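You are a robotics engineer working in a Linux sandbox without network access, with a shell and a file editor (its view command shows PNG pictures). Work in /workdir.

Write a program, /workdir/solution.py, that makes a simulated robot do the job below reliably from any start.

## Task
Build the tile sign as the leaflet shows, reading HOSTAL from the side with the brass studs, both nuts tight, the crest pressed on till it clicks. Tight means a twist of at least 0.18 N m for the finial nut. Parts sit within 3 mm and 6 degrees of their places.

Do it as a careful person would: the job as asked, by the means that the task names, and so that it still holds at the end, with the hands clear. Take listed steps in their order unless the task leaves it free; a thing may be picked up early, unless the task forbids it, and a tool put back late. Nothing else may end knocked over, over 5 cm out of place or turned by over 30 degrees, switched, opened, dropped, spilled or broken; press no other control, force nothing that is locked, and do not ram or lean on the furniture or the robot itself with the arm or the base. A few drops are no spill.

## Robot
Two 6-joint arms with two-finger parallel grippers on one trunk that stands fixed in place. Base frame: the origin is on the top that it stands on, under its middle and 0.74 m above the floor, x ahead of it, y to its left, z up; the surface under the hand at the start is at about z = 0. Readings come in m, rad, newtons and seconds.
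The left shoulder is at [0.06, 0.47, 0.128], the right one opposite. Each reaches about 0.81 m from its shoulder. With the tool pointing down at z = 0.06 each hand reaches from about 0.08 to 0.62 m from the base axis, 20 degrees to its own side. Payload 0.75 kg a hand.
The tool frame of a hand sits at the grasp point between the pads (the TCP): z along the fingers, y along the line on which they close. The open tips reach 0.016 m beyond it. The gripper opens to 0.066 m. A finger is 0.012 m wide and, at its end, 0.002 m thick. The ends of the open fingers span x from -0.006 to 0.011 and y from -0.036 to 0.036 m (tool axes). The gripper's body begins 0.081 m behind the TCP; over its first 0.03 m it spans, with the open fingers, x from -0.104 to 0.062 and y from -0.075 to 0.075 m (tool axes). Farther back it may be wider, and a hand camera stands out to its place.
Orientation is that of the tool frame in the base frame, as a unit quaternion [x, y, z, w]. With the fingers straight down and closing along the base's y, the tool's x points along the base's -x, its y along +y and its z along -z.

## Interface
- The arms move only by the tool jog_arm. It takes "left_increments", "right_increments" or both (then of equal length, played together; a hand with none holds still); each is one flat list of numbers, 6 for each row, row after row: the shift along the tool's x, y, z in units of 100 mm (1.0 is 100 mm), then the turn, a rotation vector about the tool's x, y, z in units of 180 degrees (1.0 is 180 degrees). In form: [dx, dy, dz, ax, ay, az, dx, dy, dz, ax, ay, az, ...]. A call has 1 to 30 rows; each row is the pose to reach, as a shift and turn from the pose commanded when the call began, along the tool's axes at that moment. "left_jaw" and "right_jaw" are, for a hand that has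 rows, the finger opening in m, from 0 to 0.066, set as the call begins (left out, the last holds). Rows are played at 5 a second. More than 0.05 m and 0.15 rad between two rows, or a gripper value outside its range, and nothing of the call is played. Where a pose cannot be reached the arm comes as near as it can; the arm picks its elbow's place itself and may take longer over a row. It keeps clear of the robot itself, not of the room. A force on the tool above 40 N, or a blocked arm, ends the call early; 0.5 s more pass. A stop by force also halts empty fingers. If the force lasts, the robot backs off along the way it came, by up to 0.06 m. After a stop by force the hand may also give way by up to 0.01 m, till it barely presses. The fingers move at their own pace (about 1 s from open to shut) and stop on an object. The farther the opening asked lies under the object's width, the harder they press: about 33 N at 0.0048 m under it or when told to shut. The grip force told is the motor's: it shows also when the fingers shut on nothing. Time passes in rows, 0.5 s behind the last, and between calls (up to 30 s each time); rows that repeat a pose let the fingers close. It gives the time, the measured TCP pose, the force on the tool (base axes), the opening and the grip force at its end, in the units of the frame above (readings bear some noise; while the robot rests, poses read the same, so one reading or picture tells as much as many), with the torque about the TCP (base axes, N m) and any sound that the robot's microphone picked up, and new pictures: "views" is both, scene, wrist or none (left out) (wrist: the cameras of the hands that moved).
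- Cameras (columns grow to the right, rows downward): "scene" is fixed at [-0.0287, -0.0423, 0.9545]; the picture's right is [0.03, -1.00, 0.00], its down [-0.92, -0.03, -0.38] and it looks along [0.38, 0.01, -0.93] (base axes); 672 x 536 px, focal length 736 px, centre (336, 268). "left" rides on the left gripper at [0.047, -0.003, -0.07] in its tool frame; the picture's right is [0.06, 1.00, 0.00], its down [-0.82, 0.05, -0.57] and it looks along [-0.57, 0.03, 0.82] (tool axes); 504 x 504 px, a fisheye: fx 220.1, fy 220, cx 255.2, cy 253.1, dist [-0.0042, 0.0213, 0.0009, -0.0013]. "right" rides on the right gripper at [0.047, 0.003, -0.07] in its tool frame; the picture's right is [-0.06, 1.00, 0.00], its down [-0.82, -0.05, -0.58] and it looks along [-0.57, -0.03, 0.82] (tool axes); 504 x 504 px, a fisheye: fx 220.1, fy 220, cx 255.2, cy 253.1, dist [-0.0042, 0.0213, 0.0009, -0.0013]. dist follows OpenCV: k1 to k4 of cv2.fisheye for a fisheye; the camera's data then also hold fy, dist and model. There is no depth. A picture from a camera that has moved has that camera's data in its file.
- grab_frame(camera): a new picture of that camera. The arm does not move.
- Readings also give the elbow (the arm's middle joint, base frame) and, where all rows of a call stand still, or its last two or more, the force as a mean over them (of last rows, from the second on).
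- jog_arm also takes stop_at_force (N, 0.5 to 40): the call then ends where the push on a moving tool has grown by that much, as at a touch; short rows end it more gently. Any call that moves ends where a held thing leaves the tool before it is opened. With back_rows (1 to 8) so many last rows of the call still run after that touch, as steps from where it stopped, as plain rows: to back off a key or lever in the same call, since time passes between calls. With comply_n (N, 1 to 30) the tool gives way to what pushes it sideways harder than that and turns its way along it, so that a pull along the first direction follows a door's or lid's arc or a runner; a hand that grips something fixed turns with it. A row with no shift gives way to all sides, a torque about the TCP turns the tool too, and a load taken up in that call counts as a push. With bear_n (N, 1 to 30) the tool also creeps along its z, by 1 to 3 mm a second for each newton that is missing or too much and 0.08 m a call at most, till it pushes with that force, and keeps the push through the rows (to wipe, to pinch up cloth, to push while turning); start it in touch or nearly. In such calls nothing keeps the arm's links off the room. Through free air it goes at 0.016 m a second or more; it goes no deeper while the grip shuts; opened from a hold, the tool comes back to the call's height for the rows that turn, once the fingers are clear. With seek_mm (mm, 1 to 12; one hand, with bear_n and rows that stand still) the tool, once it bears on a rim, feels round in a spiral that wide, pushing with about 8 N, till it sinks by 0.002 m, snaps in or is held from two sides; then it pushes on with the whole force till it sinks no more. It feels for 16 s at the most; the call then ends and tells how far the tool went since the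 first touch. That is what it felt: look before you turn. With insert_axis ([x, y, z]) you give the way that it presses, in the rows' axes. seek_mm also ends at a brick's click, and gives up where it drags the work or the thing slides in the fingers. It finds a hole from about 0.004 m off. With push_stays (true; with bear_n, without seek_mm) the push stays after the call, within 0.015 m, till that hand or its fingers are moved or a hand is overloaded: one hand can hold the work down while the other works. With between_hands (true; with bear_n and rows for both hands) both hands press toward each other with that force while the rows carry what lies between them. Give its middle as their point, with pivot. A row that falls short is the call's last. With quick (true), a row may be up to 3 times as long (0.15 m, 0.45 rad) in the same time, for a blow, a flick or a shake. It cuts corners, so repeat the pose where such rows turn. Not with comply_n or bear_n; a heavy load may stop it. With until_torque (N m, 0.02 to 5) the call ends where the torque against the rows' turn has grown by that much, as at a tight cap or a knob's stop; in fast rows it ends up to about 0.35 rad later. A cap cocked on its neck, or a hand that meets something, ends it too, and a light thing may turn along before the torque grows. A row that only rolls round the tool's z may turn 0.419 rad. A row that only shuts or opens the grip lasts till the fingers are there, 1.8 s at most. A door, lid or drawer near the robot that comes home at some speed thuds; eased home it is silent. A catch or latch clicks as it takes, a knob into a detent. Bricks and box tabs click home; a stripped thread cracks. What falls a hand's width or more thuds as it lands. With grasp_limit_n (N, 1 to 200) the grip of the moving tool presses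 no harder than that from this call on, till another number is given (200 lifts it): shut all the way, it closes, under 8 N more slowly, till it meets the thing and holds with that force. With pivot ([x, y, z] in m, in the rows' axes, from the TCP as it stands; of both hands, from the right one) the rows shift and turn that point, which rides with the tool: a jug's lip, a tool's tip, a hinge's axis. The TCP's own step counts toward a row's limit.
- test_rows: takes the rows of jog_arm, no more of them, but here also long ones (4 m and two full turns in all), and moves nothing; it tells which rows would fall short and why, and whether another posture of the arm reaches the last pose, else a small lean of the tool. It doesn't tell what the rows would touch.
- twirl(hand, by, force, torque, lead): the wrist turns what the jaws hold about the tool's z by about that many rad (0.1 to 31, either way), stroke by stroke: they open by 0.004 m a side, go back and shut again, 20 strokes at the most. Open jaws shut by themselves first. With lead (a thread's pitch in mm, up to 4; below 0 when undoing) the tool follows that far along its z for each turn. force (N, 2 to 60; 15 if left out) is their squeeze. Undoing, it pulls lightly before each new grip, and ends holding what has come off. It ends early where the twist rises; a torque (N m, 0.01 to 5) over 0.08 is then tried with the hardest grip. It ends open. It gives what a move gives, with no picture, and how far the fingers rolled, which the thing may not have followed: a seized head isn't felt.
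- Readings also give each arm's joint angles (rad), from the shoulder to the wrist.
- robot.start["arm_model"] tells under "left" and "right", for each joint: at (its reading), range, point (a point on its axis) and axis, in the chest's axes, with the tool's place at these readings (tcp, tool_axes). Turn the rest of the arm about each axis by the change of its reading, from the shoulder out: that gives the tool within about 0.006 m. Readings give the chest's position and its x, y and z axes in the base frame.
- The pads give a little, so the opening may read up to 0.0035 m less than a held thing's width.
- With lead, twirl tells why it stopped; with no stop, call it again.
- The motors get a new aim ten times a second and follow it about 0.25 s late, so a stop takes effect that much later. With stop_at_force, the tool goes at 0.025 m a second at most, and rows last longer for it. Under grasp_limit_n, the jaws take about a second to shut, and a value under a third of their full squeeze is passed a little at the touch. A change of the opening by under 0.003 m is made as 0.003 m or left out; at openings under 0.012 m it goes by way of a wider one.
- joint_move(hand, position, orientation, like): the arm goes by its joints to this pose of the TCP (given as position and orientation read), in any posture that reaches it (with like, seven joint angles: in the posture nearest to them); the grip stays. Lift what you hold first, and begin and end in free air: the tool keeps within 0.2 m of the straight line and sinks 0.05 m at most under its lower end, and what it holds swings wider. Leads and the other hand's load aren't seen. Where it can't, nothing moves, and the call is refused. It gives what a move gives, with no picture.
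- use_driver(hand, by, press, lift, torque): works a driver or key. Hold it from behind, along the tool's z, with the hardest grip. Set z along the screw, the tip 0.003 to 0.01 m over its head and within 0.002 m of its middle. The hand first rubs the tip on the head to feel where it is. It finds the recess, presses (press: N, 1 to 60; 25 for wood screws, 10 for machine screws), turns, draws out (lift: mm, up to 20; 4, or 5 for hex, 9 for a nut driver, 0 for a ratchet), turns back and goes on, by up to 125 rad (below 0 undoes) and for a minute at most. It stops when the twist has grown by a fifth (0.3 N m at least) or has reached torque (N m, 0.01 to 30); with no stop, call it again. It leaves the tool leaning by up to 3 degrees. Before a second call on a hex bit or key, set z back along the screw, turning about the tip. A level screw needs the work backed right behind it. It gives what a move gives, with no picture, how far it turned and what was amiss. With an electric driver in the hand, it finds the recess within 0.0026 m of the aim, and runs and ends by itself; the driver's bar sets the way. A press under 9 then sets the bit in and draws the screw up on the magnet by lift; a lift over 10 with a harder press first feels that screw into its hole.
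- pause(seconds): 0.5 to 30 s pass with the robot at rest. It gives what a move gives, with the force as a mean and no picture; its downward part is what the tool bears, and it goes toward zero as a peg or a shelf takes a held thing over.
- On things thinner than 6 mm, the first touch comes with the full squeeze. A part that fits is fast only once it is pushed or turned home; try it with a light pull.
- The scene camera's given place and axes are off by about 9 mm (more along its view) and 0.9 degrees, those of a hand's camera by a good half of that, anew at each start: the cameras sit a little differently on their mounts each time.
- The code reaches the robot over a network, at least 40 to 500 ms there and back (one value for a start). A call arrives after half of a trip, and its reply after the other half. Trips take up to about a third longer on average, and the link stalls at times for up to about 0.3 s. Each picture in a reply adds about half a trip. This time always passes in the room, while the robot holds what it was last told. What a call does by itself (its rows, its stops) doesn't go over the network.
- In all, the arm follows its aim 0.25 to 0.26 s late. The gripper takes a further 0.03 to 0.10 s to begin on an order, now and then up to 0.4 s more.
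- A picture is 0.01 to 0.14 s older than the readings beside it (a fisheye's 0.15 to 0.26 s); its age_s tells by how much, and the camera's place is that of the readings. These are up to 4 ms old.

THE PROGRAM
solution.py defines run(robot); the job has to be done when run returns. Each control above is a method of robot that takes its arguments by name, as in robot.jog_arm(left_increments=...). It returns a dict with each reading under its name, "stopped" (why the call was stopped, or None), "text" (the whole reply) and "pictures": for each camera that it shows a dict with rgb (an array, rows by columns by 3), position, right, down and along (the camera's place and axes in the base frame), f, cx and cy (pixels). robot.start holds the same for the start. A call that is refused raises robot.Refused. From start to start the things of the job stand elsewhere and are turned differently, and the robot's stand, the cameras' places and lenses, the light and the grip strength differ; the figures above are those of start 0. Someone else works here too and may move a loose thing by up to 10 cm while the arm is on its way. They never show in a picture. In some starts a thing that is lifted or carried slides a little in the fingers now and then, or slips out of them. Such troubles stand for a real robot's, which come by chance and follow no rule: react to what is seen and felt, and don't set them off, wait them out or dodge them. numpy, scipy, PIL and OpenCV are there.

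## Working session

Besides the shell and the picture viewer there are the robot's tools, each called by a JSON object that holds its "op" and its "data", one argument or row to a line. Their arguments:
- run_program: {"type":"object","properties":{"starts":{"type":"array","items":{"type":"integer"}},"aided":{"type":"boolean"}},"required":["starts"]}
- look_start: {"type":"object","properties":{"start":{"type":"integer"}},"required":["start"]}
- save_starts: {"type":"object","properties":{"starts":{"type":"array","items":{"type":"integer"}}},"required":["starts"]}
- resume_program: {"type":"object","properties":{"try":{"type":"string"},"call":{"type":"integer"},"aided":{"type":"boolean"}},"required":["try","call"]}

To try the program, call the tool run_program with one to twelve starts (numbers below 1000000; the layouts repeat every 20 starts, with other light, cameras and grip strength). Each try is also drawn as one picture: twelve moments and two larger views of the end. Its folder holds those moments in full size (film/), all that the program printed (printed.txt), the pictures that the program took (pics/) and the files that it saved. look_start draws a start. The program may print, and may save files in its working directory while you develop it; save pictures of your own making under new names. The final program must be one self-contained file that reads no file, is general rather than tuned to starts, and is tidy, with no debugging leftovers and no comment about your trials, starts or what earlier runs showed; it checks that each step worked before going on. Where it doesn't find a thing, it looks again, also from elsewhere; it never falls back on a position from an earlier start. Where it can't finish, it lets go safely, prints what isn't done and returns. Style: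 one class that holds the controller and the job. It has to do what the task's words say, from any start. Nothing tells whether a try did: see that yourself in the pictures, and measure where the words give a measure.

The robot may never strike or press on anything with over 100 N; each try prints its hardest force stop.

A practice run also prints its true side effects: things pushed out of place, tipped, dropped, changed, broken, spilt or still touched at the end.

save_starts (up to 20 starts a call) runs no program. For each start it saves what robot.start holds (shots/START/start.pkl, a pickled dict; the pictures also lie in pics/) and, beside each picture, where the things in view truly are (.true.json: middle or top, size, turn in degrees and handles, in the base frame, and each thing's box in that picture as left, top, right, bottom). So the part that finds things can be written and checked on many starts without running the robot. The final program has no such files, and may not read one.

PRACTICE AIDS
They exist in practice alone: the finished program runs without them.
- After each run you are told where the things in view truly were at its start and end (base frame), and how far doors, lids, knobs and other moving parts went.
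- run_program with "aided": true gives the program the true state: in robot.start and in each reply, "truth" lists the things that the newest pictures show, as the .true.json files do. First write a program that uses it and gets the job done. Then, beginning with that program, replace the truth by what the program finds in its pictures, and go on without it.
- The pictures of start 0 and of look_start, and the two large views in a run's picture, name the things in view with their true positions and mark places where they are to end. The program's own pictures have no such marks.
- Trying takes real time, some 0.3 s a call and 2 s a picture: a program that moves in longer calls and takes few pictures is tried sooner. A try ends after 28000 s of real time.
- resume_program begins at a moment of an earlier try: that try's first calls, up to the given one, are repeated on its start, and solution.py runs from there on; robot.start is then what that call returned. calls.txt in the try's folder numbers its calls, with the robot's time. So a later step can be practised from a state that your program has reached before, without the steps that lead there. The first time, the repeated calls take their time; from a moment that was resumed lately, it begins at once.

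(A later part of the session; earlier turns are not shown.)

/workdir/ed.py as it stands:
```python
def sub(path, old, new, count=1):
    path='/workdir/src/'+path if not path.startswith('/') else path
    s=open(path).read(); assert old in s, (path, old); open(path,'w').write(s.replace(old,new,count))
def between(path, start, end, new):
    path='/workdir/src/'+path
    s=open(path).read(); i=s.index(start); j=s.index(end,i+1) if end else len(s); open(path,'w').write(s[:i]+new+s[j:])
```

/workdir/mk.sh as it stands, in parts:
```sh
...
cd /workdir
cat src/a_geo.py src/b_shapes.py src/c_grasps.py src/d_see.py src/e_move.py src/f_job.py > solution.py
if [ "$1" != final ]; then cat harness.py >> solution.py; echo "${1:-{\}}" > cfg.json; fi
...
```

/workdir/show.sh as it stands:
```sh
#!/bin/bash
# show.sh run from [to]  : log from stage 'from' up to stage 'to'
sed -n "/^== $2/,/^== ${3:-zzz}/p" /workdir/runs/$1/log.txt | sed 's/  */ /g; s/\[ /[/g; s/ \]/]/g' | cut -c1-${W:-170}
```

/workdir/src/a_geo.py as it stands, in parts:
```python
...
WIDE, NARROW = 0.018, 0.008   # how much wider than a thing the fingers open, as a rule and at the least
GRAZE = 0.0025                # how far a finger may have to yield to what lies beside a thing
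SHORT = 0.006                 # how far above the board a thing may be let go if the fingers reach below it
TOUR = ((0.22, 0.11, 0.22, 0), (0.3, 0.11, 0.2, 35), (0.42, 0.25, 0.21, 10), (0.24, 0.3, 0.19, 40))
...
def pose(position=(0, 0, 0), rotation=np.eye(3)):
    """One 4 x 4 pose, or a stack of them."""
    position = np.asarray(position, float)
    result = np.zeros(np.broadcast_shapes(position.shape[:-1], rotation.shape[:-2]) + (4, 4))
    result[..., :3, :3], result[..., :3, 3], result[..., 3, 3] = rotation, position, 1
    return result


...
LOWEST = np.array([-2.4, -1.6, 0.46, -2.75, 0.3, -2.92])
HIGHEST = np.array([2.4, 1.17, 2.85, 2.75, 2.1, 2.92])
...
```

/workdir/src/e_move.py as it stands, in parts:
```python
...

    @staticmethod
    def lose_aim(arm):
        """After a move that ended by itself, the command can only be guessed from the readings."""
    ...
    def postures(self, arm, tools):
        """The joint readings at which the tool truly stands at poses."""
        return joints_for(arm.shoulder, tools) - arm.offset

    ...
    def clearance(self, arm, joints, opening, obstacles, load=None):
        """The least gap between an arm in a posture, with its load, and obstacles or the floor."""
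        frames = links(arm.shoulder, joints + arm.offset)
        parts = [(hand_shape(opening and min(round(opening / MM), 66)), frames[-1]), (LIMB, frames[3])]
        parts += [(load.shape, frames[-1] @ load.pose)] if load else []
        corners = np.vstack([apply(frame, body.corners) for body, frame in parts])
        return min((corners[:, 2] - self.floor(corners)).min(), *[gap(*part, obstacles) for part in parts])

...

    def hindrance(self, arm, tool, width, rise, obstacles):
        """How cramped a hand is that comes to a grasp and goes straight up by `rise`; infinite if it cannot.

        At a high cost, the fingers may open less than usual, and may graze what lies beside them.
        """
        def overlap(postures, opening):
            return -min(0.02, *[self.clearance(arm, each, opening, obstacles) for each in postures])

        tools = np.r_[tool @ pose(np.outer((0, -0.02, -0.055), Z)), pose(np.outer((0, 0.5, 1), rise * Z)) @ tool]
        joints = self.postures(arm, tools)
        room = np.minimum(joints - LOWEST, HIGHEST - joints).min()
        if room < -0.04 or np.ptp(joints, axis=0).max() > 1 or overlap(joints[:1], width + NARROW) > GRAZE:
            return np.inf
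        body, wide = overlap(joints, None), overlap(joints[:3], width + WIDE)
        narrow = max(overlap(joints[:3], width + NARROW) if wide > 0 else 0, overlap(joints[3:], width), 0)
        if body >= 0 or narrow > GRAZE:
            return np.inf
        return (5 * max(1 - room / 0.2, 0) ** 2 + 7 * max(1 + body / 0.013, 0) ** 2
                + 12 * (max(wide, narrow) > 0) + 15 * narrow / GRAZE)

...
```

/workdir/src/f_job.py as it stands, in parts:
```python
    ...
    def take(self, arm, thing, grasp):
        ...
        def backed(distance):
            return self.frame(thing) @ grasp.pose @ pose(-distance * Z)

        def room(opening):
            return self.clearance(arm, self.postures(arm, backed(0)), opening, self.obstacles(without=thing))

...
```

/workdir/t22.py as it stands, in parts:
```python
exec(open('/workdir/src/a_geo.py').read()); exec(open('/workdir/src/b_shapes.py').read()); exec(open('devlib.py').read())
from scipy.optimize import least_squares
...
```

{"op": "run_program", "data": {
  "starts": [304,312,313,314,315,316]
}}

```text
start 304: the program ran to its end; ended at 569 s after 308 calls; force stops 0; side effects: none; picture: runs/043_start304/film.png
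truly, at the start (base frame, m): sign stand middle [0.363, -0.129, 0.067], turned -91.0 degrees; blue letter tile middle [0.371, 0.211, 0.05], turned -91.0 degrees; yellow letter tile middle [0.407, -0.386, 0.05], turned -91.0 degrees; green letter tile middle [0.355, -0.469, 0.05], turned -91.0 degrees; orange letter tile middle [0.319, 0.127, 0.05], turned -91.0 degrees; red letter tile middle [0.419, 0.124, 0.05], turned -91.0 degrees; purple letter tile middle [0.307, -0.383, 0.05], turned -91.0 degrees; top bar middle [0.253, -0.127, 0.032], turned -91.0 degrees; finial nut middle [0.369, 0.328, 0.011], turned 111.0 degrees; finial nut middle [0.256, -0.434, 0.027], turned -104.0 degrees; flower crest middle [0.46, -0.345, 0.022], turned -27.0 degrees; beige work board middle [0.358, -0.129, 0.013], turned -91.0 degrees; tile sign leaflet middle [0.647, -0.077, 0.133], turned -91.0 degrees
truly, at the end (base frame, m): sign stand middle [0.363, -0.129, 0.067], turned -91.0 degrees; blue letter tile middle [0.366, 0.011, 0.066], turned -91.0 degrees; yellow letter tile middle [0.365, -0.045, 0.066], turned -92.0 degrees; green letter tile middle [0.364, -0.101, 0.066], turned -92.0 degrees; orange letter tile middle [0.363, -0.157, 0.066], turned -92.0 degrees; red letter tile middle [0.361, -0.213, 0.066], turned -92.0 degrees; purple letter tile middle [0.36, -0.269, 0.066], turned -92.0 degrees; top bar middle [0.253, -0.127, 0.032], turned -91.0 degrees; finial nut middle [0.369, 0.328, 0.011], turned 111.0 degrees; finial nut middle [0.256, -0.434, 0.027], turned -104.0 degrees; flower crest middle [0.46, -0.345, 0.022], turned -27.0 degrees; beige work board middle [0.358, -0.129, 0.013], turned -91.0 degrees; tile sign leaflet middle [0.647, -0.077, 0.133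], turned -91.0 degrees
calls 308 looks 72 real 404

start 312: the program ran to its end; ended at 1851 s after 860 calls; force stops 0; side effects: ts o was dropped, not set down; ts l was dropped, not set down; ts a was dropped, not set down; ts t was dropped, not set down; picture: runs/043_start312/film.png
truly, at the start (base frame, m): sign stand middle [0.359, 0.025, 0.067], turned -89.0 degrees; blue letter tile middle [0.353, 0.365, 0.05], turned -89.0 degrees; yellow letter tile middle [0.413, -0.229, 0.05], turned -89.0 degrees; green letter tile middle [0.364, -0.315, 0.05], turned -89.0 degrees; orange letter tile middle [0.305, 0.28, 0.05], turned -89.0 degrees; red letter tile middle [0.405, 0.281, 0.05], turned -89.0 degrees; purple letter tile middle [0.313, -0.23, 0.05], turned -89.0 degrees; top bar middle [0.249, 0.024, 0.032], turned -89.0 degrees; finial nut middle [0.199, 0.113, 0.027], turned -74.0 degrees; finial nut middle [0.276, -0.226, 0.027], turned 32.0 degrees; flower crest middle [0.453, -0.303, 0.022], turned -47.0 degrees; beige work board middle [0.354, 0.025, 0.013], turned -89.0 degrees; tile sign leaflet middle [0.641, 0.009, 0.133], turned -90.0 degrees
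truly, at the end (base frame, m): sign stand middle [0.359, 0.025, 0.067], turned -89.0 degrees; blue letter tile middle [0.357, 0.166, 0.066], turned -90.0 degrees; yellow letter tile middle [0.358, 0.109, 0.066], turned -89.0 degrees; green letter tile middle [0.358, 0.053, 0.066], turned -89.0 degrees; orange letter tile middle [0.36, -0.003, 0.066], turned -89.0 degrees; red letter tile middle [0.36, -0.058, 0.066], turned -90.0 degrees; purple letter tile middle [0.361, -0.114, 0.066], turned -89.0 degrees; top bar middle [0.249, 0.024, 0.032], turned -89.0 degrees; finial nut middle [0.199, 0.113, 0.027], turned -74.0 degrees; finial nut middle [0.276, -0.226, 0.027], turned 32.0 degrees; flower crest middle [0.453, -0.303, 0.022], turned -47.0 degrees; beige work board middle [0.354, 0.025, 0.013], turned -89.0 degrees; tile sign leaflet middle [0.641, 0.009, 0.133], turned -90.0 degrees
H: the H slipped out of the fingers
H: no chain of grasps led from where the H was to its place
O: the O slipped out of the fingers
O: the O could not be handed over
S: the S slipped out of the fingers
T: the T slipped out of the fingers
A: the A slipped out of the fingers
A: no chain of grasps led from where the A was to its place
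L: the L slipped out of the fingers
calls 860 looks 242 real 1206

start 313: the program ran to its end; ended at 1743 s after 901 calls; force stops 1, the hardest at 40 N; side effects: ts h was dropped, not set down; ts o was dropped, not set down; ts t was dropped, not set down; ts a was dropped, not set down; picture: runs/043_start313/film.png
truly, at the start (base frame, m): sign stand middle [0.364, 0.029, 0.067], turned -90.0 degrees; blue letter tile middle [0.361, 0.369, 0.05], turned -90.0 degrees; yellow letter tile middle [0.415, -0.225, 0.05], turned -90.0 degrees; green letter tile middle [0.366, -0.311, 0.05], turned -90.0 degrees; orange letter tile middle [0.312, 0.284, 0.05], turned -90.0 degrees; red letter tile middle [0.412, 0.285, 0.05], turned -90.0 degrees; purple letter tile middle [0.315, -0.226, 0.05], turned -90.0 degrees; top bar middle [0.254, 0.029, 0.032], turned -90.0 degrees; finial nut middle [0.407, 0.446, 0.027], turned -156.0 degrees; finial nut middle [0.167, 0.017, 0.011], turned 72.0 degrees; flower crest middle [0.487, -0.099, 0.022], turned -167.0 degrees; beige work board middle [0.359, 0.029, 0.013], turned -90.0 degrees; tile sign leaflet middle [0.64, 0.05, 0.133], turned -90.0 degrees
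truly, at the end (base frame, m): sign stand middle [0.365, 0.03, 0.067], turned -89.0 degrees; blue letter tile middle [0.364, 0.17, 0.066], turned -89.0 degrees; yellow letter tile middle [0.364, 0.114, 0.066], turned -90.0 degrees; green letter tile middle [0.365, 0.057, 0.066], turned -89.0 degrees; orange letter tile middle [0.366, 0.002, 0.066], turned -89.0 degrees; red letter tile middle [0.306, -0.005, 0.016], turned -179.0 degrees; purple letter tile middle [0.316, -0.226, 0.05], turned -90.0 degrees; top bar middle [0.253, 0.029, 0.032], turned -90.0 degrees; finial nut middle [0.407, 0.446, 0.027], turned -156.0 degrees; finial nut middle [0.167, 0.017, 0.011], turned 72.0 degrees; flower crest middle [0.488, -0.099, 0.022], turned -167.0 degrees; beige work board middle [0.359, 0.03, 0.013], turned -90.0 degrees
H: the H slipped out of the fingers
O: the O slipped out of the fingers
S: the S slipped out of the fingers
T: the T slipped out of the fingers
A: the A slipped out of the fingers
A: no chain of grasps led from where the A was to its place
A: no chain of grasps led from where the A was to its place
A: no chain of grasps led from where the A was to its place
A: the fingers missed the A
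A: no chain of grasps led from where the A was to its place
A: the fingers missed the A
A: the right arm was stopped: stopped in row 4 (right hand): the force on the tool passed its limit at 40 N (the readings are from after the stop); the commanded pose is now the measured one
A: no chain of grasps led from where the A was to its place
Stopped, as the A could not be fitted. Not fitted: A, L, bar, first nut, second nut, crest.
calls 901 looks 253 real 1133

start 314: the program ran to its end; ended at 1480 s after 698 calls; force stops 0; side effects: ts h was dropped, not set down; ts l was dropped, not set down; ts a was dropped, not set down; ts t was dropped, not set down; picture: runs/043_start314/film.png
truly, at the start (base frame, m): sign stand middle [0.367, -0.091, 0.067], turned -90.0 degrees; blue letter tile middle [0.366, 0.249, 0.05], turned -90.0 degrees; yellow letter tile middle [0.417, -0.346, 0.05], turned -90.0 degrees; green letter tile middle [0.367, -0.431, 0.05], turned -90.0 degrees; orange letter tile middle [0.316, 0.164, 0.05], turned -90.0 degrees; red letter tile middle [0.416, 0.164, 0.05], turned -90.0 degrees; purple letter tile middle [0.317, -0.346, 0.05], turned -90.0 degrees; top bar middle [0.257, -0.091, 0.032], turned -90.0 degrees; finial nut middle [0.405, 0.247, 0.027], turned 29.0 degrees; finial nut middle [0.162, -0.076, 0.011], turned -78.0 degrees; flower crest middle [0.462, 0.128, 0.022], turned 96.0 degrees; beige work board middle [0.362, -0.091, 0.013], turned -90.0 degrees; tile sign leaflet middle [0.64, -0.1, 0.133], turned -90.0 degrees
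truly, at the end (base frame, m): sign stand middle [0.367, -0.091, 0.067], turned -90.0 degrees; blue letter tile middle [0.366, 0.05, 0.066], turned -90.0 degrees; yellow letter tile middle [0.367, -0.006, 0.066], turned -90.0 degrees; green letter tile middle [0.367, -0.063, 0.066], turned -89.0 degrees; orange letter tile middle [0.367, -0.119, 0.066], turned -90.0 degrees; red letter tile middle [0.367, -0.175, 0.066], turned -90.0 degrees; purple letter tile middle [0.367, -0.23, 0.066], turned -90.0 degrees; top bar middle [0.257, -0.091, 0.032], turned -90.0 degrees; finial nut middle [0.405, 0.247, 0.027], turned 29.0 degrees; finial nut middle [0.162, -0.076, 0.011], turned -78.0 degrees; flower crest middle [0.462, 0.129, 0.022], turned 96.0 degrees; beige work board middle [0.362, -0.091, 0.013], turned -90.0 degrees; tile sign leaflet middle [0.64, -0.1, 0.133], turned -90.0 degrees
H: the H slipped out of the fingers
O: the O slipped out of the fingers
S: the S slipped out of the fingers
T: the T slipped out of the fingers
A: the A slipped out of the fingers
L: the L slipped out of the fingers
calls 698 looks 192 real 995

start 315: the program ran to its end; ended at 1676 s after 758 calls; force stops 0; side effects: ts t was dropped, not set down; ts l was dropped, not set down; ts a was dropped, not set down; ts h was dropped, not set down; picture: runs/043_start315/film.png
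truly, at the start (base frame, m): sign stand middle [0.375, 0.0, 0.067], turned -90.0 degrees; blue letter tile middle [0.375, 0.34, 0.05], turned -90.0 degrees; yellow letter tile middle [0.425, -0.255, 0.05], turned -90.0 degrees; green letter tile middle [0.375, -0.34, 0.05], turned -90.0 degrees; orange letter tile middle [0.325, 0.255, 0.05], turned -90.0 degrees; red letter tile middle [0.425, 0.255, 0.05], turned -90.0 degrees; purple letter tile middle [0.325, -0.255, 0.05], turned -90.0 degrees; top bar middle [0.265, 0.0, 0.032], turned -90.0 degrees; finial nut middle [0.487, 0.003, 0.027], turned -102.0 degrees; finial nut middle [0.381, -0.392, 0.027], turned 174.0 degrees; flower crest middle [0.195, -0.059, 0.017], turned 120.0 degrees; beige work board middle [0.37, 0.0, 0.013], turned -90.0 degrees; tile sign leaflet middle [0.644, -0.018, 0.133], turned -91.0 degrees
truly, at the end (base frame, m): sign stand middle [0.375, 0.0, 0.067], turned -90.0 degrees; blue letter tile middle [0.375, 0.14, 0.066], turned -89.0 degrees; yellow letter tile middle [0.375, 0.084, 0.066], turned -89.0 degrees; green letter tile middle [0.375, 0.028, 0.066], turned -90.0 degrees; orange letter tile middle [0.375, -0.028, 0.066], turned -90.0 degrees; red letter tile middle [0.375, -0.083, 0.066], turned -90.0 degrees; purple letter tile middle [0.375, -0.14, 0.066], turned -90.0 degrees; top bar middle [0.265, -0.001, 0.032], turned -90.0 degrees; finial nut middle [0.487, 0.003, 0.027], turned -102.0 degrees; finial nut middle [0.381, -0.392, 0.027], turned 174.0 degrees; flower crest middle [0.195, -0.059, 0.016], turned 120.0 degrees; beige work board middle [0.37, 0.0, 0.013], turned -90.0 degrees; tile sign leaflet middle [0.644, -0.018, 0.133], turned -91.0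 degrees
H: the H slipped out of the fingers
O: the O slipped out of the fingers
S: the S slipped out of the fingers
T: the T slipped out of the fingers
A: the A slipped out of the fingers
L: the L slipped out of the fingers
calls 758 looks 206 real 1096

start 316: the program ran to its end; ended at 1526 s after 743 calls; force stops 0; side effects: ts t was dropped, not set down; ts h was dropped, not set down; ts o was dropped, not set down; ts l was dropped, not set down; ts a was dropped, not set down; picture: runs/043_start316/film.png
truly, at the start (base frame, m): sign stand middle [0.366, 0.012, 0.067], turned -89.0 degrees; blue letter tile middle [0.363, 0.352, 0.05], turned -89.0 degrees; yellow letter tile middle [0.418, -0.243, 0.05], turned -89.0 degrees; green letter tile middle [0.369, -0.328, 0.05], turned -89.0 degrees; orange letter tile middle [0.313, 0.266, 0.05], turned -89.0 degrees; red letter tile middle [0.413, 0.267, 0.05], turned -89.0 degrees; purple letter tile middle [0.318, -0.244, 0.05], turned -89.0 degrees; top bar middle [0.256, 0.011, 0.032], turned -89.0 degrees; finial nut middle [0.492, -0.061, 0.027], turned 19.0 degrees; finial nut middle [0.215, 0.075, 0.027], turned 163.0 degrees; flower crest middle [0.431, -0.334, 0.022], turned 134.0 degrees; beige work board middle [0.361, 0.012, 0.013], turned -89.0 degrees; tile sign leaflet middle [0.64, 0.0, 0.133], turned -90.0 degrees
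truly, at the end (base frame, m): sign stand middle [0.366, 0.012, 0.067], turned -89.0 degrees; blue letter tile middle [0.365, 0.152, 0.066], turned -89.0 degrees; yellow letter tile middle [0.365, 0.096, 0.066], turned -90.0 degrees; green letter tile middle [0.366, 0.039, 0.066], turned -89.0 degrees; orange letter tile middle [0.366, -0.016, 0.066], turned -90.0 degrees; red letter tile middle [0.367, -0.072, 0.066], turned -89.0 degrees; purple letter tile middle [0.367, -0.129, 0.066], turned -90.0 degrees; top bar middle [0.256, 0.011, 0.032], turned -89.0 degrees; finial nut middle [0.492, -0.061, 0.027], turned 19.0 degrees; finial nut middle [0.215, 0.075, 0.027], turned 163.0 degrees; flower crest middle [0.432, -0.334, 0.022], turned 134.0 degrees; beige work board middle [0.361, 0.012, 0.013], turned -89.0 degrees; tile sign leaflet middle [0.64, 0.0, 0.133], turned -90.0 degrees
H: the H slipped out of the fingers
O: the O slipped out of the fingers
S: the S slipped out of the fingers
S: the S slipped out of the fingers
T: the T slipped out of the fingers
A: the A slipped out of the fingers
L: the L slipped out of the fingers
calls 743 looks 213 real 1018
```

```bash
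cd /workdir && W=150 ./show.sh 043_start313 'A at' | grep -v "travel\|look\| find " | head -120
```

```text
== A at call 552 clock 1098.2 real 751
 plan A l:start:30 l:goal:30
 #555 jaws l 26.0 -> 25.1 0.1N
 #558 reach l by[1.6 -13.4 -27.6] err[-0.8 -0.3 -1.2][0.1 0.1 0.1] F[1.4 0.2 1.2]
 #560 reach l by[0.7 -10.9 -17.9] err[1.3 -0.5 -0.4][0. 0.1 0.2] F[0.5 -0.1 1.4]
 #561 reach l by[-1.2 -2.5 -4.8] err[0.1 0.7 -0.7][0. -0.4 -0.1] F[0.8 -0.7 1.3]
 #562 jaws l 0.0 -> 7.0 28.6N
 #563 reach l by[0. 0. 40.] err[-0.6 -0.7 -0.4][-0.2 0.4 -0.2] F[0.5 0.3 -2.9]
 plan A l:start:30 l:goal:30
 DROP A [360.2 66.7 219.1]
 #565 ** jog_arm {'heard': 'thud'}
 FORGET A 355
!! A: the A slipped out of the fingers
 #569 jaws l 66.0 -> 65.7 0.1N
 #570 jaws r 66.0 -> 65.9 0.1N
 plan A 
 WIPE A [288.7 -72.1 24.3] [0.95, -0.29, -0.08]
 plan A 
 plan A r:start:0 r:air:59 l:air:37 l:goal:30
 #599 jaws r 0.0 -> 0.0 20.4N
 #602 reach r by[-2.4 4.7 -34.] err[-0.7 -0.2 -0.2][-0.1 -0.2 0.3] F[-0.2 -0.4 0.6]
 #603 reach r by[0.7 0.2 -13.8] err[2.8 1.6 6.8][0.8 -0.1 -0.4] F[0.7 -0.5 9.8]
 #604 reach r by[17. 5.9 -15.7] err[-0.7 3.2 10.7][0.8 -0.2 0.1] F[-4.5 -5.7 13.4]
 #605 reach r by[0.7 -3.2 35.3] err[1.5 0.3 0.1][0.1 0.1 0.] F[0. 0.2 -1.8]
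 FORGET A 198
!! A: no chain of grasps led from where the A was to its place
 #608 jaws r 18.0 -> 18.1 0.0N
 #609 reach r by[-2.5 -1.6 54.9] err[-1.4 -0.6 0.2][-0.3 0.3 -0.1] F[0.5 1.1 -0.7]
 #610 jaws l 66.0 -> 65.7 0.1N
 #611 jaws r 66.0 -> 65.9 0.1N
 plan A 
 WIPE A [302.1 -67.7 20.4] [0.97, 0.23, 0.01]
 plan A 
 plan A 
 plan A 
 plan A l:start:0 l:air:35 r:air:70 r:goal:0
 #640 jaws r 0.0 -> 0.0 21.9N
 #643 reach r by[-5.5 3.4 -31.7] err[-2.3 1.9 1.5][-0.1 0.1 0.3] F[0.7 0.1 2.2]
 #644 reach r by[2.3 -1.9 -1.5] err[0.8 -1. -2.][-0.1 0.3 -0.3] F[0.2 -1.9 0.6]
 #645 reach r by[-0.8 1. -12.] err[-0. 0.2 7.6][0.3 -0.2 -0.1] F[-1.7 -3.2 12.2]
 #646 reach r by[-0.4 57.8 -12.2] err[4. -3.1 7.2][0.3 -0.9 -0.3] F[-2.8 -7.3 7.6]
 #647 reach r by[-4. 3.1 38.8] err[-0.7 -0.4 -1.8][-0.1 -0.2 0.] F[0.5 0.4 -1.2]
 FORGET A 208
!! A: no chain of grasps led from where the A was to its place
 #650 jaws r 18.0 -> 18.1 0.1N
 #651 reach r by[-3. -4.9 54.7] err[0.5 -1.2 -2.9][-0.1 -0.3 -0.2] F[0.7 0.2 -1.8]
 #652 jaws l 66.0 -> 65.7 0.1N
 #653 jaws r 66.0 -> 65.7 0.1N
 plan A 
 WIPE A [307.5 -37.5 15.2] [1.0, -0.01, -0.02]
 plan A 
 plan A l:start:0 l:air:48 r:air:43 r:goal:0
 #682 jaws r 0.0 -> 0.0 19.2N
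 #686 reach r by[-3.9 0.9 -31.8] err[-1.9 1.3 0.1][-0.2 -0.2 0.1] F[0.5 1.2 0.]
 #687 reach r by[1.9 -1.3 -14.1] err[1.5 -0.7 7.1][0.2 0.1 -0.2] F[0. -0.8 9.8]
 #688 reach r by[-8.5 29.8 -6.4] err[9.7 -5.8 6.4][0.1 -0.2 -0.9] F[-1.9 -9.4 8.]
 #689 reach r by[-9.7 5.8 39.6] err[1. -2.3 -1.9][-0.3 0.2 -0.5] F[-0.4 0.1 -2.3]
 FORGET A 142
!! A: no chain of grasps led from where the A was to its place
 #692 jaws r 18.0 -> 18.1 0.1N
 #693 reach r by[-0.6 0.3 55.] err[0.8 -2.1 -1.2][-0.3 0.1 -0.1] F[-0.2 1. -2.9]
 #694 jaws l 66.0 -> 65.7 0.2N
 #695 jaws r 66.0 -> 65.9 0.0N
 plan A r:start:29 r:air:100 l:air:80 l:air:48 r:air:73 r:goal:0
 #723 jaws r 57.8 -> 58.0 0.0N
 #727 reach r by[-2.4 17. -22.5] err[-2. 1.8 1.9][-0.2 0. 0.4] F[-2.1 -2.7 0.6]
 #729 reach r by[2.1 8.7 -20.8] err[-2.4 3.3 3.8][0.5 -0.2 -0.1] F[-5.7 -6.7 6.9]
 #730 reach r by[2.4 -3.3 -3.8] err[-2.4 4.1 3.7][0.7 -0.3 -0.1] F[-2. 0.9 7.]
 #731 reach r by[2.4 -4.1 -3.7] err[-2.3 3.8 3.6][0.7 -0.4 0.2] F[-3.6 1.5 8.5]
 #732 reach r by[2.3 -3.8 -3.6] err[-2.9 3.3 3.5][0.5 -0.3 0.7] F[-3.4 4. 8.8]
 #733 reach r by[2.9 -3.3 -3.5] err[-2.8 3.3 3.5][0.4 -0.2 0.5] F[-4.8 4.6 10.5]
 #734 reach r by[2.8 -0.4 -8.7] err[-1.9 1. 9.1][0.2 0.5 -0.1] F[-14.8 -11.5 19.5]
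 #735 reach r by[1.9 -1. -9.1] err[-1.9 1.1 9.2][0.2 0.4 -0.1] F[-12.4 -7.8 22.3]
 #736 reach r by[1.9 -1.1 -9.2] err[-2. 1.2 9.1][0.2 0.4 -0.1] F[-11.1 -7.3 21.4]
 #737 reach r by[2. -1.2 -9.1] err[-2. 1.2 9.1][0.2 0.4 0.] F[-10.5 -7.1 19.5]
 #738 reach r by[2. -1.2 -9.1] err[-1.9 1.3 9.1][0.2 0.4 0.1] F[-10.4 -8. 20.8]
 #739 jaws r 0.0 -> 0.0 19.1N
 FORGET A 200
!! A: the fingers missed the A
 #742 jaws r 18.0 -> 17.7 0.1N
 #743 reach r by[0.2 -26.9 48.] err[9.5 -11.5 -10.4][-1.8 1.1 -1.2] F[1.9 2.2 -0.6]
 #744 jaws l 66.0 -> 65.7 0.1N
 #745 jaws r 66.0 -> 64.2 0.0N
 plan A 
 WIPE A [308.2 -28.7 14.8] [1.0, -0.01, -0.03]
 plan A 
 plan A 
 plan A l:start:0 l:air:47 r:air:58 r:goal:0
 #773 jaws r 0.0 -> 0.0 21.8N
 #776 reach r by[-2.9 1.8 -33.5] err[-0.4 1.5 1.2][0.2 -0. 0.2] F[0.8 0.3 0.1]
 #777 reach r by[0.4 -1.5 -15.2] err[-1. 0.5 7.6][0.2 0.2 -0.] F[-1.1 -1.8 14.1]
 #778 reach r by[-5.8 38.6 -6.3] err[7.6 -6.2 6.4][0.2 0.2 -0.9] F[-2. -7.8 7.3]
 #779 reach r by[-7.6 6.2 39.6] err[-1. -3. -4.3][-0.7 0.3 -0.5] F[0.7 0.4 -1.1]
 FORGET A 146
!! A: no chain of grasps led from where the A was to its place
 #782 jaws r 18.0 -> 18.1 0.1N
 #783 reach r by[3.1 -3.5 54.8] err[-0.2 -1.4 -5.2][-0.5 0.4 -0.3] F[0.5 -0.3 -1.2]
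 #784 jaws l 66.0 -> 65.7 0.0N
 #785 jaws r 66.0 -> 65.9 0.1N
 plan A r:start:28 r:air:54 l:air:64 l:goal:30
 #814 jaws r 57.8 -> 58.0 0.1N
 #818 reach r by[0.1 17.4 -23.3] err[-2.8 1. 1.3][-0.4 -0. -0.4] F[-1.4 -2.6 0.]
 #820 reach r by[3.4 9.3 -20.4] err[-2.6 2.6 3.7][0.6 0.2 0.3] F[-6.2 -5.6 6.4]
 #821 reach r by[2.6 -2.6 -3.7] err[-2.1 3.1 3.4][0.6 -0. 0.3] F[-5.7 -3.8 11.]
 #822 reach r by[2.1 -3.1 -3.4] err[-2.1 3. 3.4][0.6 -0. 0.3] F[-7.4 -3.6 9.4]
 #823 reach r by[2.1 -3. -3.4] err[-1.9 3. 3.5][0.4 -0.2 0.4] F[-6.9 -1.9 8.8]
 #824 reach r by[1.9 -3. -3.5] err[-1.9 3.1 3.4][0.3 -0.3 0.4] F[-5.6 -2.6 7.5]
 #825 reach r by[2. -0.2 -8.6] err[-0.8 1.9 8.6][0.7 -0.1 -0.] F[-14.2 -12.6 17.7]
 #826 reach r by[0.8 -1.9 -8.6] err[-1.1 2.4 8.7][1. -0.1 0.1] F[-12.2 -10.3 18.3]
 #827 reach r by[1.1 -2.4 -8.7] err[-1.4 2.5 8.5][0.9 -0.3 0.3] F[-8.3 -4.3 15.8]
 #828 reach r by[1.4 -2.5 -8.5] err[-1. 3. 8.5][0.9 -0.4 -0.1] F[-8.2 -6. 16.8]
 #829 reach r by[1. -3. -8.5] err[-0.8 3.3 8.5][1. -0.5 -0.2] F[-9.5 -5.3 16.7]
 #830 jaws r 0.0 -> 0.0 21.7N
 FORGET A 215
!! A: the fingers missed the A
 #833 jaws r 18.0 -> 18.1 0.1N
 #834 reach r by[-0.2 -27.4 47.7] err[7.3 -4.4 -6.][-0.3 0.2 -1.] F[2.1 2. -1.1]
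 #835 jaws l 66.0 -> 65.7 0.0N
 #836 jaws r 66.0 -> 65.9 0.0N
 plan A r:start:29 r:air:105 l:air:75 l:air:64 r:air:73 r:goal:0
```

```bash
cd /workdir && grep -A14 WIPE runs/043_start312/log.txt | sed 's/  */ /g' | cut -c1-150; grep -B16 "could not be handed" runs/043_start312/log.txt | sed 's/  */ /g' | cut -c1-170
```

```text
 WIPE H [386.8 85.2 24.2] [-0.96, -0.28, -0.02]
 plan H l:start:0 l:air:39 r:air:53 r:goal:45
 #75 jaws l 0.0 -> 0.0 24.6N
 #77 travel l to[390.6 87.7 83.9] q[-46. 32. 71. -9. 75. -65.] droop[ 0.5 19.5 11.5 1.1 2.3 3.7]
 #78 look30 l stand:85/395 H:99/109
 #79 reach l by[ 1.1 2.9 -33.8] err[ 1.5 -1.1 1.3][-0.2 -0.4 -0. ] F[ 0.9 -1.2 1.5]
 #80 reach l by[ -1.5 1.1 -15.3] err[ 1.1 -0.1 6.4][-0.6 -0.2 0.1] F[ 1. -0.5 10.2]
 #81 reach l by[ 53.9 -4.8 -15. ] err[-1.7 -0.6 -0.9][0.2 0.1 0.2] F[-3.2 3.3 0.9]
 #82 reach l by[ 1.7 0.6 46.9] err[-1.9 0.6 -5. ][0.5 0.4 0.2] F[-0.2 0.2 -1.8]
 FORGET H 266
!! H: no chain of grasps led from where the H was to its place
 #84 jaws l 18.0 -> 18.2 0.0N
 #85 reach l by[ 6.7 6.6 54.2] err[-1.4 -0.1 -1.8][0.2 0.3 0. ] F[-2.7 2.7 -0.9]
 #87 jaws l 66.0 -> 66.0 0.1N
 #88 jaws r 66.0 -> 66.0 0.1N
--
 WIPE A [374.8 169.1 56.1] [-0.0, -0.0, 1.0]
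 plan A l:start:0 l:air:45 r:air:60 r:goal:0
 #587 jaws l 0.0 -> 0.0 24.5N
 #588 travel l to[376.7 167.5 151.1] q[-44. 17. 82. 2. 80. -39.] droop[ 1.9 18.3 11.4 -1.7 -1.8 0.5]
 #589 look170 l stand:90/377 bar:59/124 A:96/91
 #590 reach l by[ 1.2 0.5 -35. ] err[-0.1 -0.8 0.9][ 0. -0.2 -0.2] F[ 0.2 -0.3 1.5]
 #591 reach l by[ 0.1 0.8 -14.9] err[ 3.2 -1.2 7. ][-0.6 -0.8 0. ] F[ 1. -1.7 10.8]
 #592 reach l by[ 71.3 -11.7 -22. ] err[-1.8 -0.1 -1.7][0. 0.4 0.2] F[-4. 2. -1.6]
 #593 reach l by[ 1.8 0.1 47.7] err[-0.7 0.9 -4.2][0.2 0.4 0. ] F[-0.1 0.4 -2.6]
 FORGET A 165
!! A: no chain of grasps led from where the A was to its place
 #595 jaws l 18.0 -> 18.2 0.1N
 #596 reach l by[-0.1 -0.7 55. ] err[-1.5 1.2 -2.7][0.1 0.3 0. ] F[-3. 3.9 -1.6]
 #598 jaws l 66.0 -> 65.7 0.1N
 #599 jaws r 66.0 -> 66.0 0.1N
 #245 look77 l stand:90/145 O:100/84 O@[-108.9 -13.4 273.7][ 84.3 -62. -80.9]
 plan O r:start:25 r:air:102 l:air:58 l:air:84 r:air:36 r:goal:45
 #246 travel l to[217.4 359.2 256.3] q[-35. -31. 114. 1. 96. -36.] droop[-1.6 -2.2 6.4 -1.5 4.2 -3.3]
 #250 travel r to[365.8 49.2 279.2] q[ 43. 29. 84. 118. 66. -0.] droop[ 1.5 20.4 13. -7.3 -4.3 1.8]
 #251 look78 r O@[-25. 39.4 297.8][-154.3 8.1 -86.5]
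 #252 travel l to[407. 117.6 349. ] q[-34. 15. 52. -30. 89. -36.] droop[ 0.1 18. 10.8 1.2 8.3 1.2]
 #253 look79 l stand:93/227 O:97/104 O@[-24.4 38.9 295.3][-154.9 8.6 -85.7]
 #254 jaws l 26.0 -> 25.7 0.1N
 #256 travel l to[301.3 86.9 328.4] q[-77. -3. 92. 54. 64. 13.] droop[-0.8 17.5 10.5 -2.4 8.4 3.3]
 #257 look80 l stand:96/208 O:100/41 O@[-22.9 38.9 292.7][-155.1 8.5 -85.6]
 #258 reach l by[ 23. -7.2 -19.2] err[-0.9 -1.1 1.4][-0.4 0.2 -0.4] F[-0.9 -0.1 1.8]
 refit 0.98/48
 #259 look81 l stand:97/221 O:98/48 O@[-15.7 33.2 287.5][-152.7 6.3 -84.8]
 #260 reach l by[ 25.1 -9.3 -17.9] err[-0.1 1.2 -2.9][0.1 0.2 0.2] F[-1.8 2.5 -1.1]
 #261 reach l by[ 5.2 -2.4 -0.6] err[ 0.5 -0.8 -0. ][ 0.2 -0.1 0.3] F[-1.1 3.2 -1.9]
 #262 jaws l 0.0 -> 10.9 32.7N
!! O: the O could not be handed over
```

```bash
cd /workdir && cat > /tmp/e.py <<'EOF'
from ed import *
between('e_move.py', '    def hindrance(', '    @staticmethod\n    def share', '''    def hindrance(self, arm, tool, width, rise, obstacles):
        """How cramped a hand is that comes to a grasp and goes straight up by `rise`; infinite if it cannot.

        At a high cost, the fingers may open less than usual and stop a little short.
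        """
        for cost, spare, back in ((0, WIDE, 0), (15, NARROW, GRAZE)):
            grasping = tool @ pose(-back * Z)
            joints = self.postures(arm, np.r_[grasping @ pose(np.outer((0, -0.02, -0.055), Z)),
                                              pose(np.outer((0, 0.5, 1), rise * Z)) @ grasping])
            room = np.minimum(joints - LOWEST, HIGHEST - joints).min()
            if room > -0.04 and np.ptp(joints, axis=0).max() < 1 and all(
                    self.clearance(arm, each, opening, obstacles) > 0
                    for each, opening in zip(joints, np.repeat((width + spare, width), 3))):
                body = min(self.clearance(arm, each, None, obstacles) for each in joints) - back
                return cost + 5 * max(1 - room / 0.2, 0) ** 2 + 7 * max(1 - body / 0.013, 0) ** 2
        return np.inf

''')
sub('a_geo.py', "GRAZE = 0.0025                # how far a finger may have to yield to what lies beside a thing\n", "GRAZE = 0.002                 # how far short of a grasp the fingertips may be stopped by what lies below\n")
sub('f_job.py', "self.postures(arm, backed(0)), opening,", "self.postures(arm, backed(GRAZE)), opening,")
EOF
PYTHONPATH=. python /tmp/e.py; time python t52.py tile 3 4 10 14 22 23 25 28 29 30 32 36 37 39 40 43 45 47 48 50 53 55 61 66 67 68 72 73 80 82 83 84 87 88 97 99 | grep -v "wipe0\|graze"; for w in nut crest bar; do python t52.py $w 40 | grep -v graze; cp v/a.jpg v/$w.jpg; done
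```

```text
25 H [362.288 262.291  23.11 ] up[ 1.  -0.2 -0. ] FAIL 5 6s
29 H [345.554 306.835  23.176] up[-1.   0.1 -0.1] FAIL 5 7s
30 O [ 344.828 -152.999   44.254] up[ 0.4  0.9 -0. ] FAIL 5 6s
37 A [289.132 133.62   21.966] up[-1.  -0.2 -0. ] FAIL 5 7s
40 A [295.792 131.958  21.921] up[-1.   0.2  0.1] FAIL 5 6s
55 A [336.626 -59.931  45.12 ] up[-0.  1. -0.] FAIL 5 8s
73 S [ 367.151 -215.226   22.741] up[ 1.  -0.3 -0. ] FAIL 5 6s
84 A [267.641  22.539  25.672] up[-0.9  0.3 -0. ] FAIL 5 6s
87 T [388.011  12.868  23.478] up[ 1.   0.2 -0. ] FAIL 5 9s
88 O [300.554  81.918  22.19 ] up[-1.   0.2  0. ] FAIL 5 6s
99 T [335.623 121.804  23.247] up[-1.  -0.3  0. ] FAIL 5 10s
[11  0 16  9]
1 first nut [ 391.295 -206.314   26.637] up[ 0.9  0.  -0.4] wipe0 right by[-16.811 -12.183 -17.09 ] tilt3 5s
6 first nut [337.968 -40.179  32.429] up[-0.8 -0.6 -0. ] wipe0 right by[-40.867  -5.935  -3.088] tilt16 26s
9 first nut [395.827 -63.88   34.413] up[ 0.  -0.9 -0.4] wipe0 right by[ 61.02  -58.299  -7.546] tilt20 15s
11 first nut [396.429 -75.358  25.377] up[-0.   0.9 -0.4] wipe0 right by[-19.852   9.066   0.334] tilt5 9s
12 second nut [ 362.247 -122.526   35.881] up[ 0.  -0.9 -0.4] wipe0 right by[50.529 22.393 -7.669] tilt18 6s
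13 second nut [ 373.378 -104.557   26.622] up[-0.  -0.9 -0.4] wipe0 right by[8.37  2.838 0.339] tilt1 16s
28 second nut [ 321.227 -178.586   27.531] up[ 0.   0.9 -0.4] wipe0 right by[ 11.622 -59.434   0.178] tilt12 17s
30 first nut [393.565 -66.14   33.662] up[ 0.9  0.  -0.4] wipe0 right by[ 42.532 -10.042 -24.665] tilt18 7s
34 first nut [ 481.998 -132.448   26.303] up[ 0.  -0.9 -0.4] wipe0 right by[-41.753 -11.362   0.392] tilt7 7s
36 first nut [297.58  203.     28.375] up[ 0.   0.9 -0.5] wipe0 left by[-21.922 -14.524   0.217] tilt5 22s
[ 0 23 10  7]
1 crest [408.128 -61.583  27.558] up[ 0.9  0.3 -0.2] wipe0 right by[ 44.673 -17.42   -5.836] tilt11 7s
[ 0 39  1]
0 bar [284.877  89.346  22.484] up[-1.   0.  -0.1] wipe0 left by[-15.698 -14.344 -10.375] tilt1 5s
1 bar [404.413 -35.709  96.309] up[ 0.7  0.4 -0.6] wipe0 right by[ -3.555 -14.249 -85.828] tilt7 4s
3 bar [252.847 -19.156  75.166] up[-0.7 -0.4 -0.6] wipe0 right by[-91.677  19.051 -65.584] tilt2 5s
5 bar [283.914 109.903  21.147] up[ 0.7 -0.   0.7] wipe0 left by[-14.176   4.634  -6.702] tilt4 5s
7 bar [ 324.407 -104.036   31.912] up[-1.   0.   0.2] wipe0 right by[-30.701  41.341 -18.419] tilt9 5s
8 bar [278.985  74.222  22.449] up[ 0.9  0.  -0.5] wipe0 left by[  3.429  17.704 -11.532] tilt1 4s
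10 bar [231.987   8.873  22.669] up[ 0.9  0.  -0.5] wipe0 right by[ -3.854 -46.071  -1.754] tilt3 4s
11 bar [222.262   8.52   59.963] up[ 0.6  0.3 -0.8] wipe0 left by[  9.693 -22.153 -41.028] tilt3 5s
15 bar [ 260.385 -111.493   26.477] up[ 0.7 -0.  -0.7] wipe0 right by[  1.893 -23.874  -5.596] tilt3 4s
22 bar [232.4   -65.462  22.381] up[1.  0.  0.1] wipe0 right by[-30.519 -82.728 -10.221] tilt5 4s
23 bar [ 305.82  -152.257   30.475] up[-1.  -0.   0.3] wipe0 right by[-12.518   2.671 -16.846] tilt3 4s
25 bar [246.024 -77.838  30.556] up[1.  0.1 0.2] wipe0 right by[ -42.633 -133.46   -17.342] tilt2 4s
29 bar [262.655  85.207  69.34 ] up[-0.9 -0.2  0.3] wipe0 left by[-122.044    8.147  -56.311] tilt5 4s
30 bar [270.123 -41.076  77.349] up[0.9 0.4 0.2] wipe0 right by[ -0.73  -28.008 -54.579] tilt5 4s
32 bar [289.248 106.746  28.175] up[1.  0.  0.1] wipe2 left by[  3.655 -20.882 -15.439] tilt8 9s
38 bar [299.409 -36.086  65.88 ] up[-0.6 -0.2 -0.8] wipe0 left by[-10.576  -7.613 -56.479] tilt5 4s
39 bar [ 314.357 -123.832   93.493] up[-0.9  0.4 -0.1] wipe0 right by[ -4.921  43.993 -80.6  ] tilt3 4s
[ 0 22 17  1]
real	1m35.510s
user	2m49.464s
sys	0m1.447s
```

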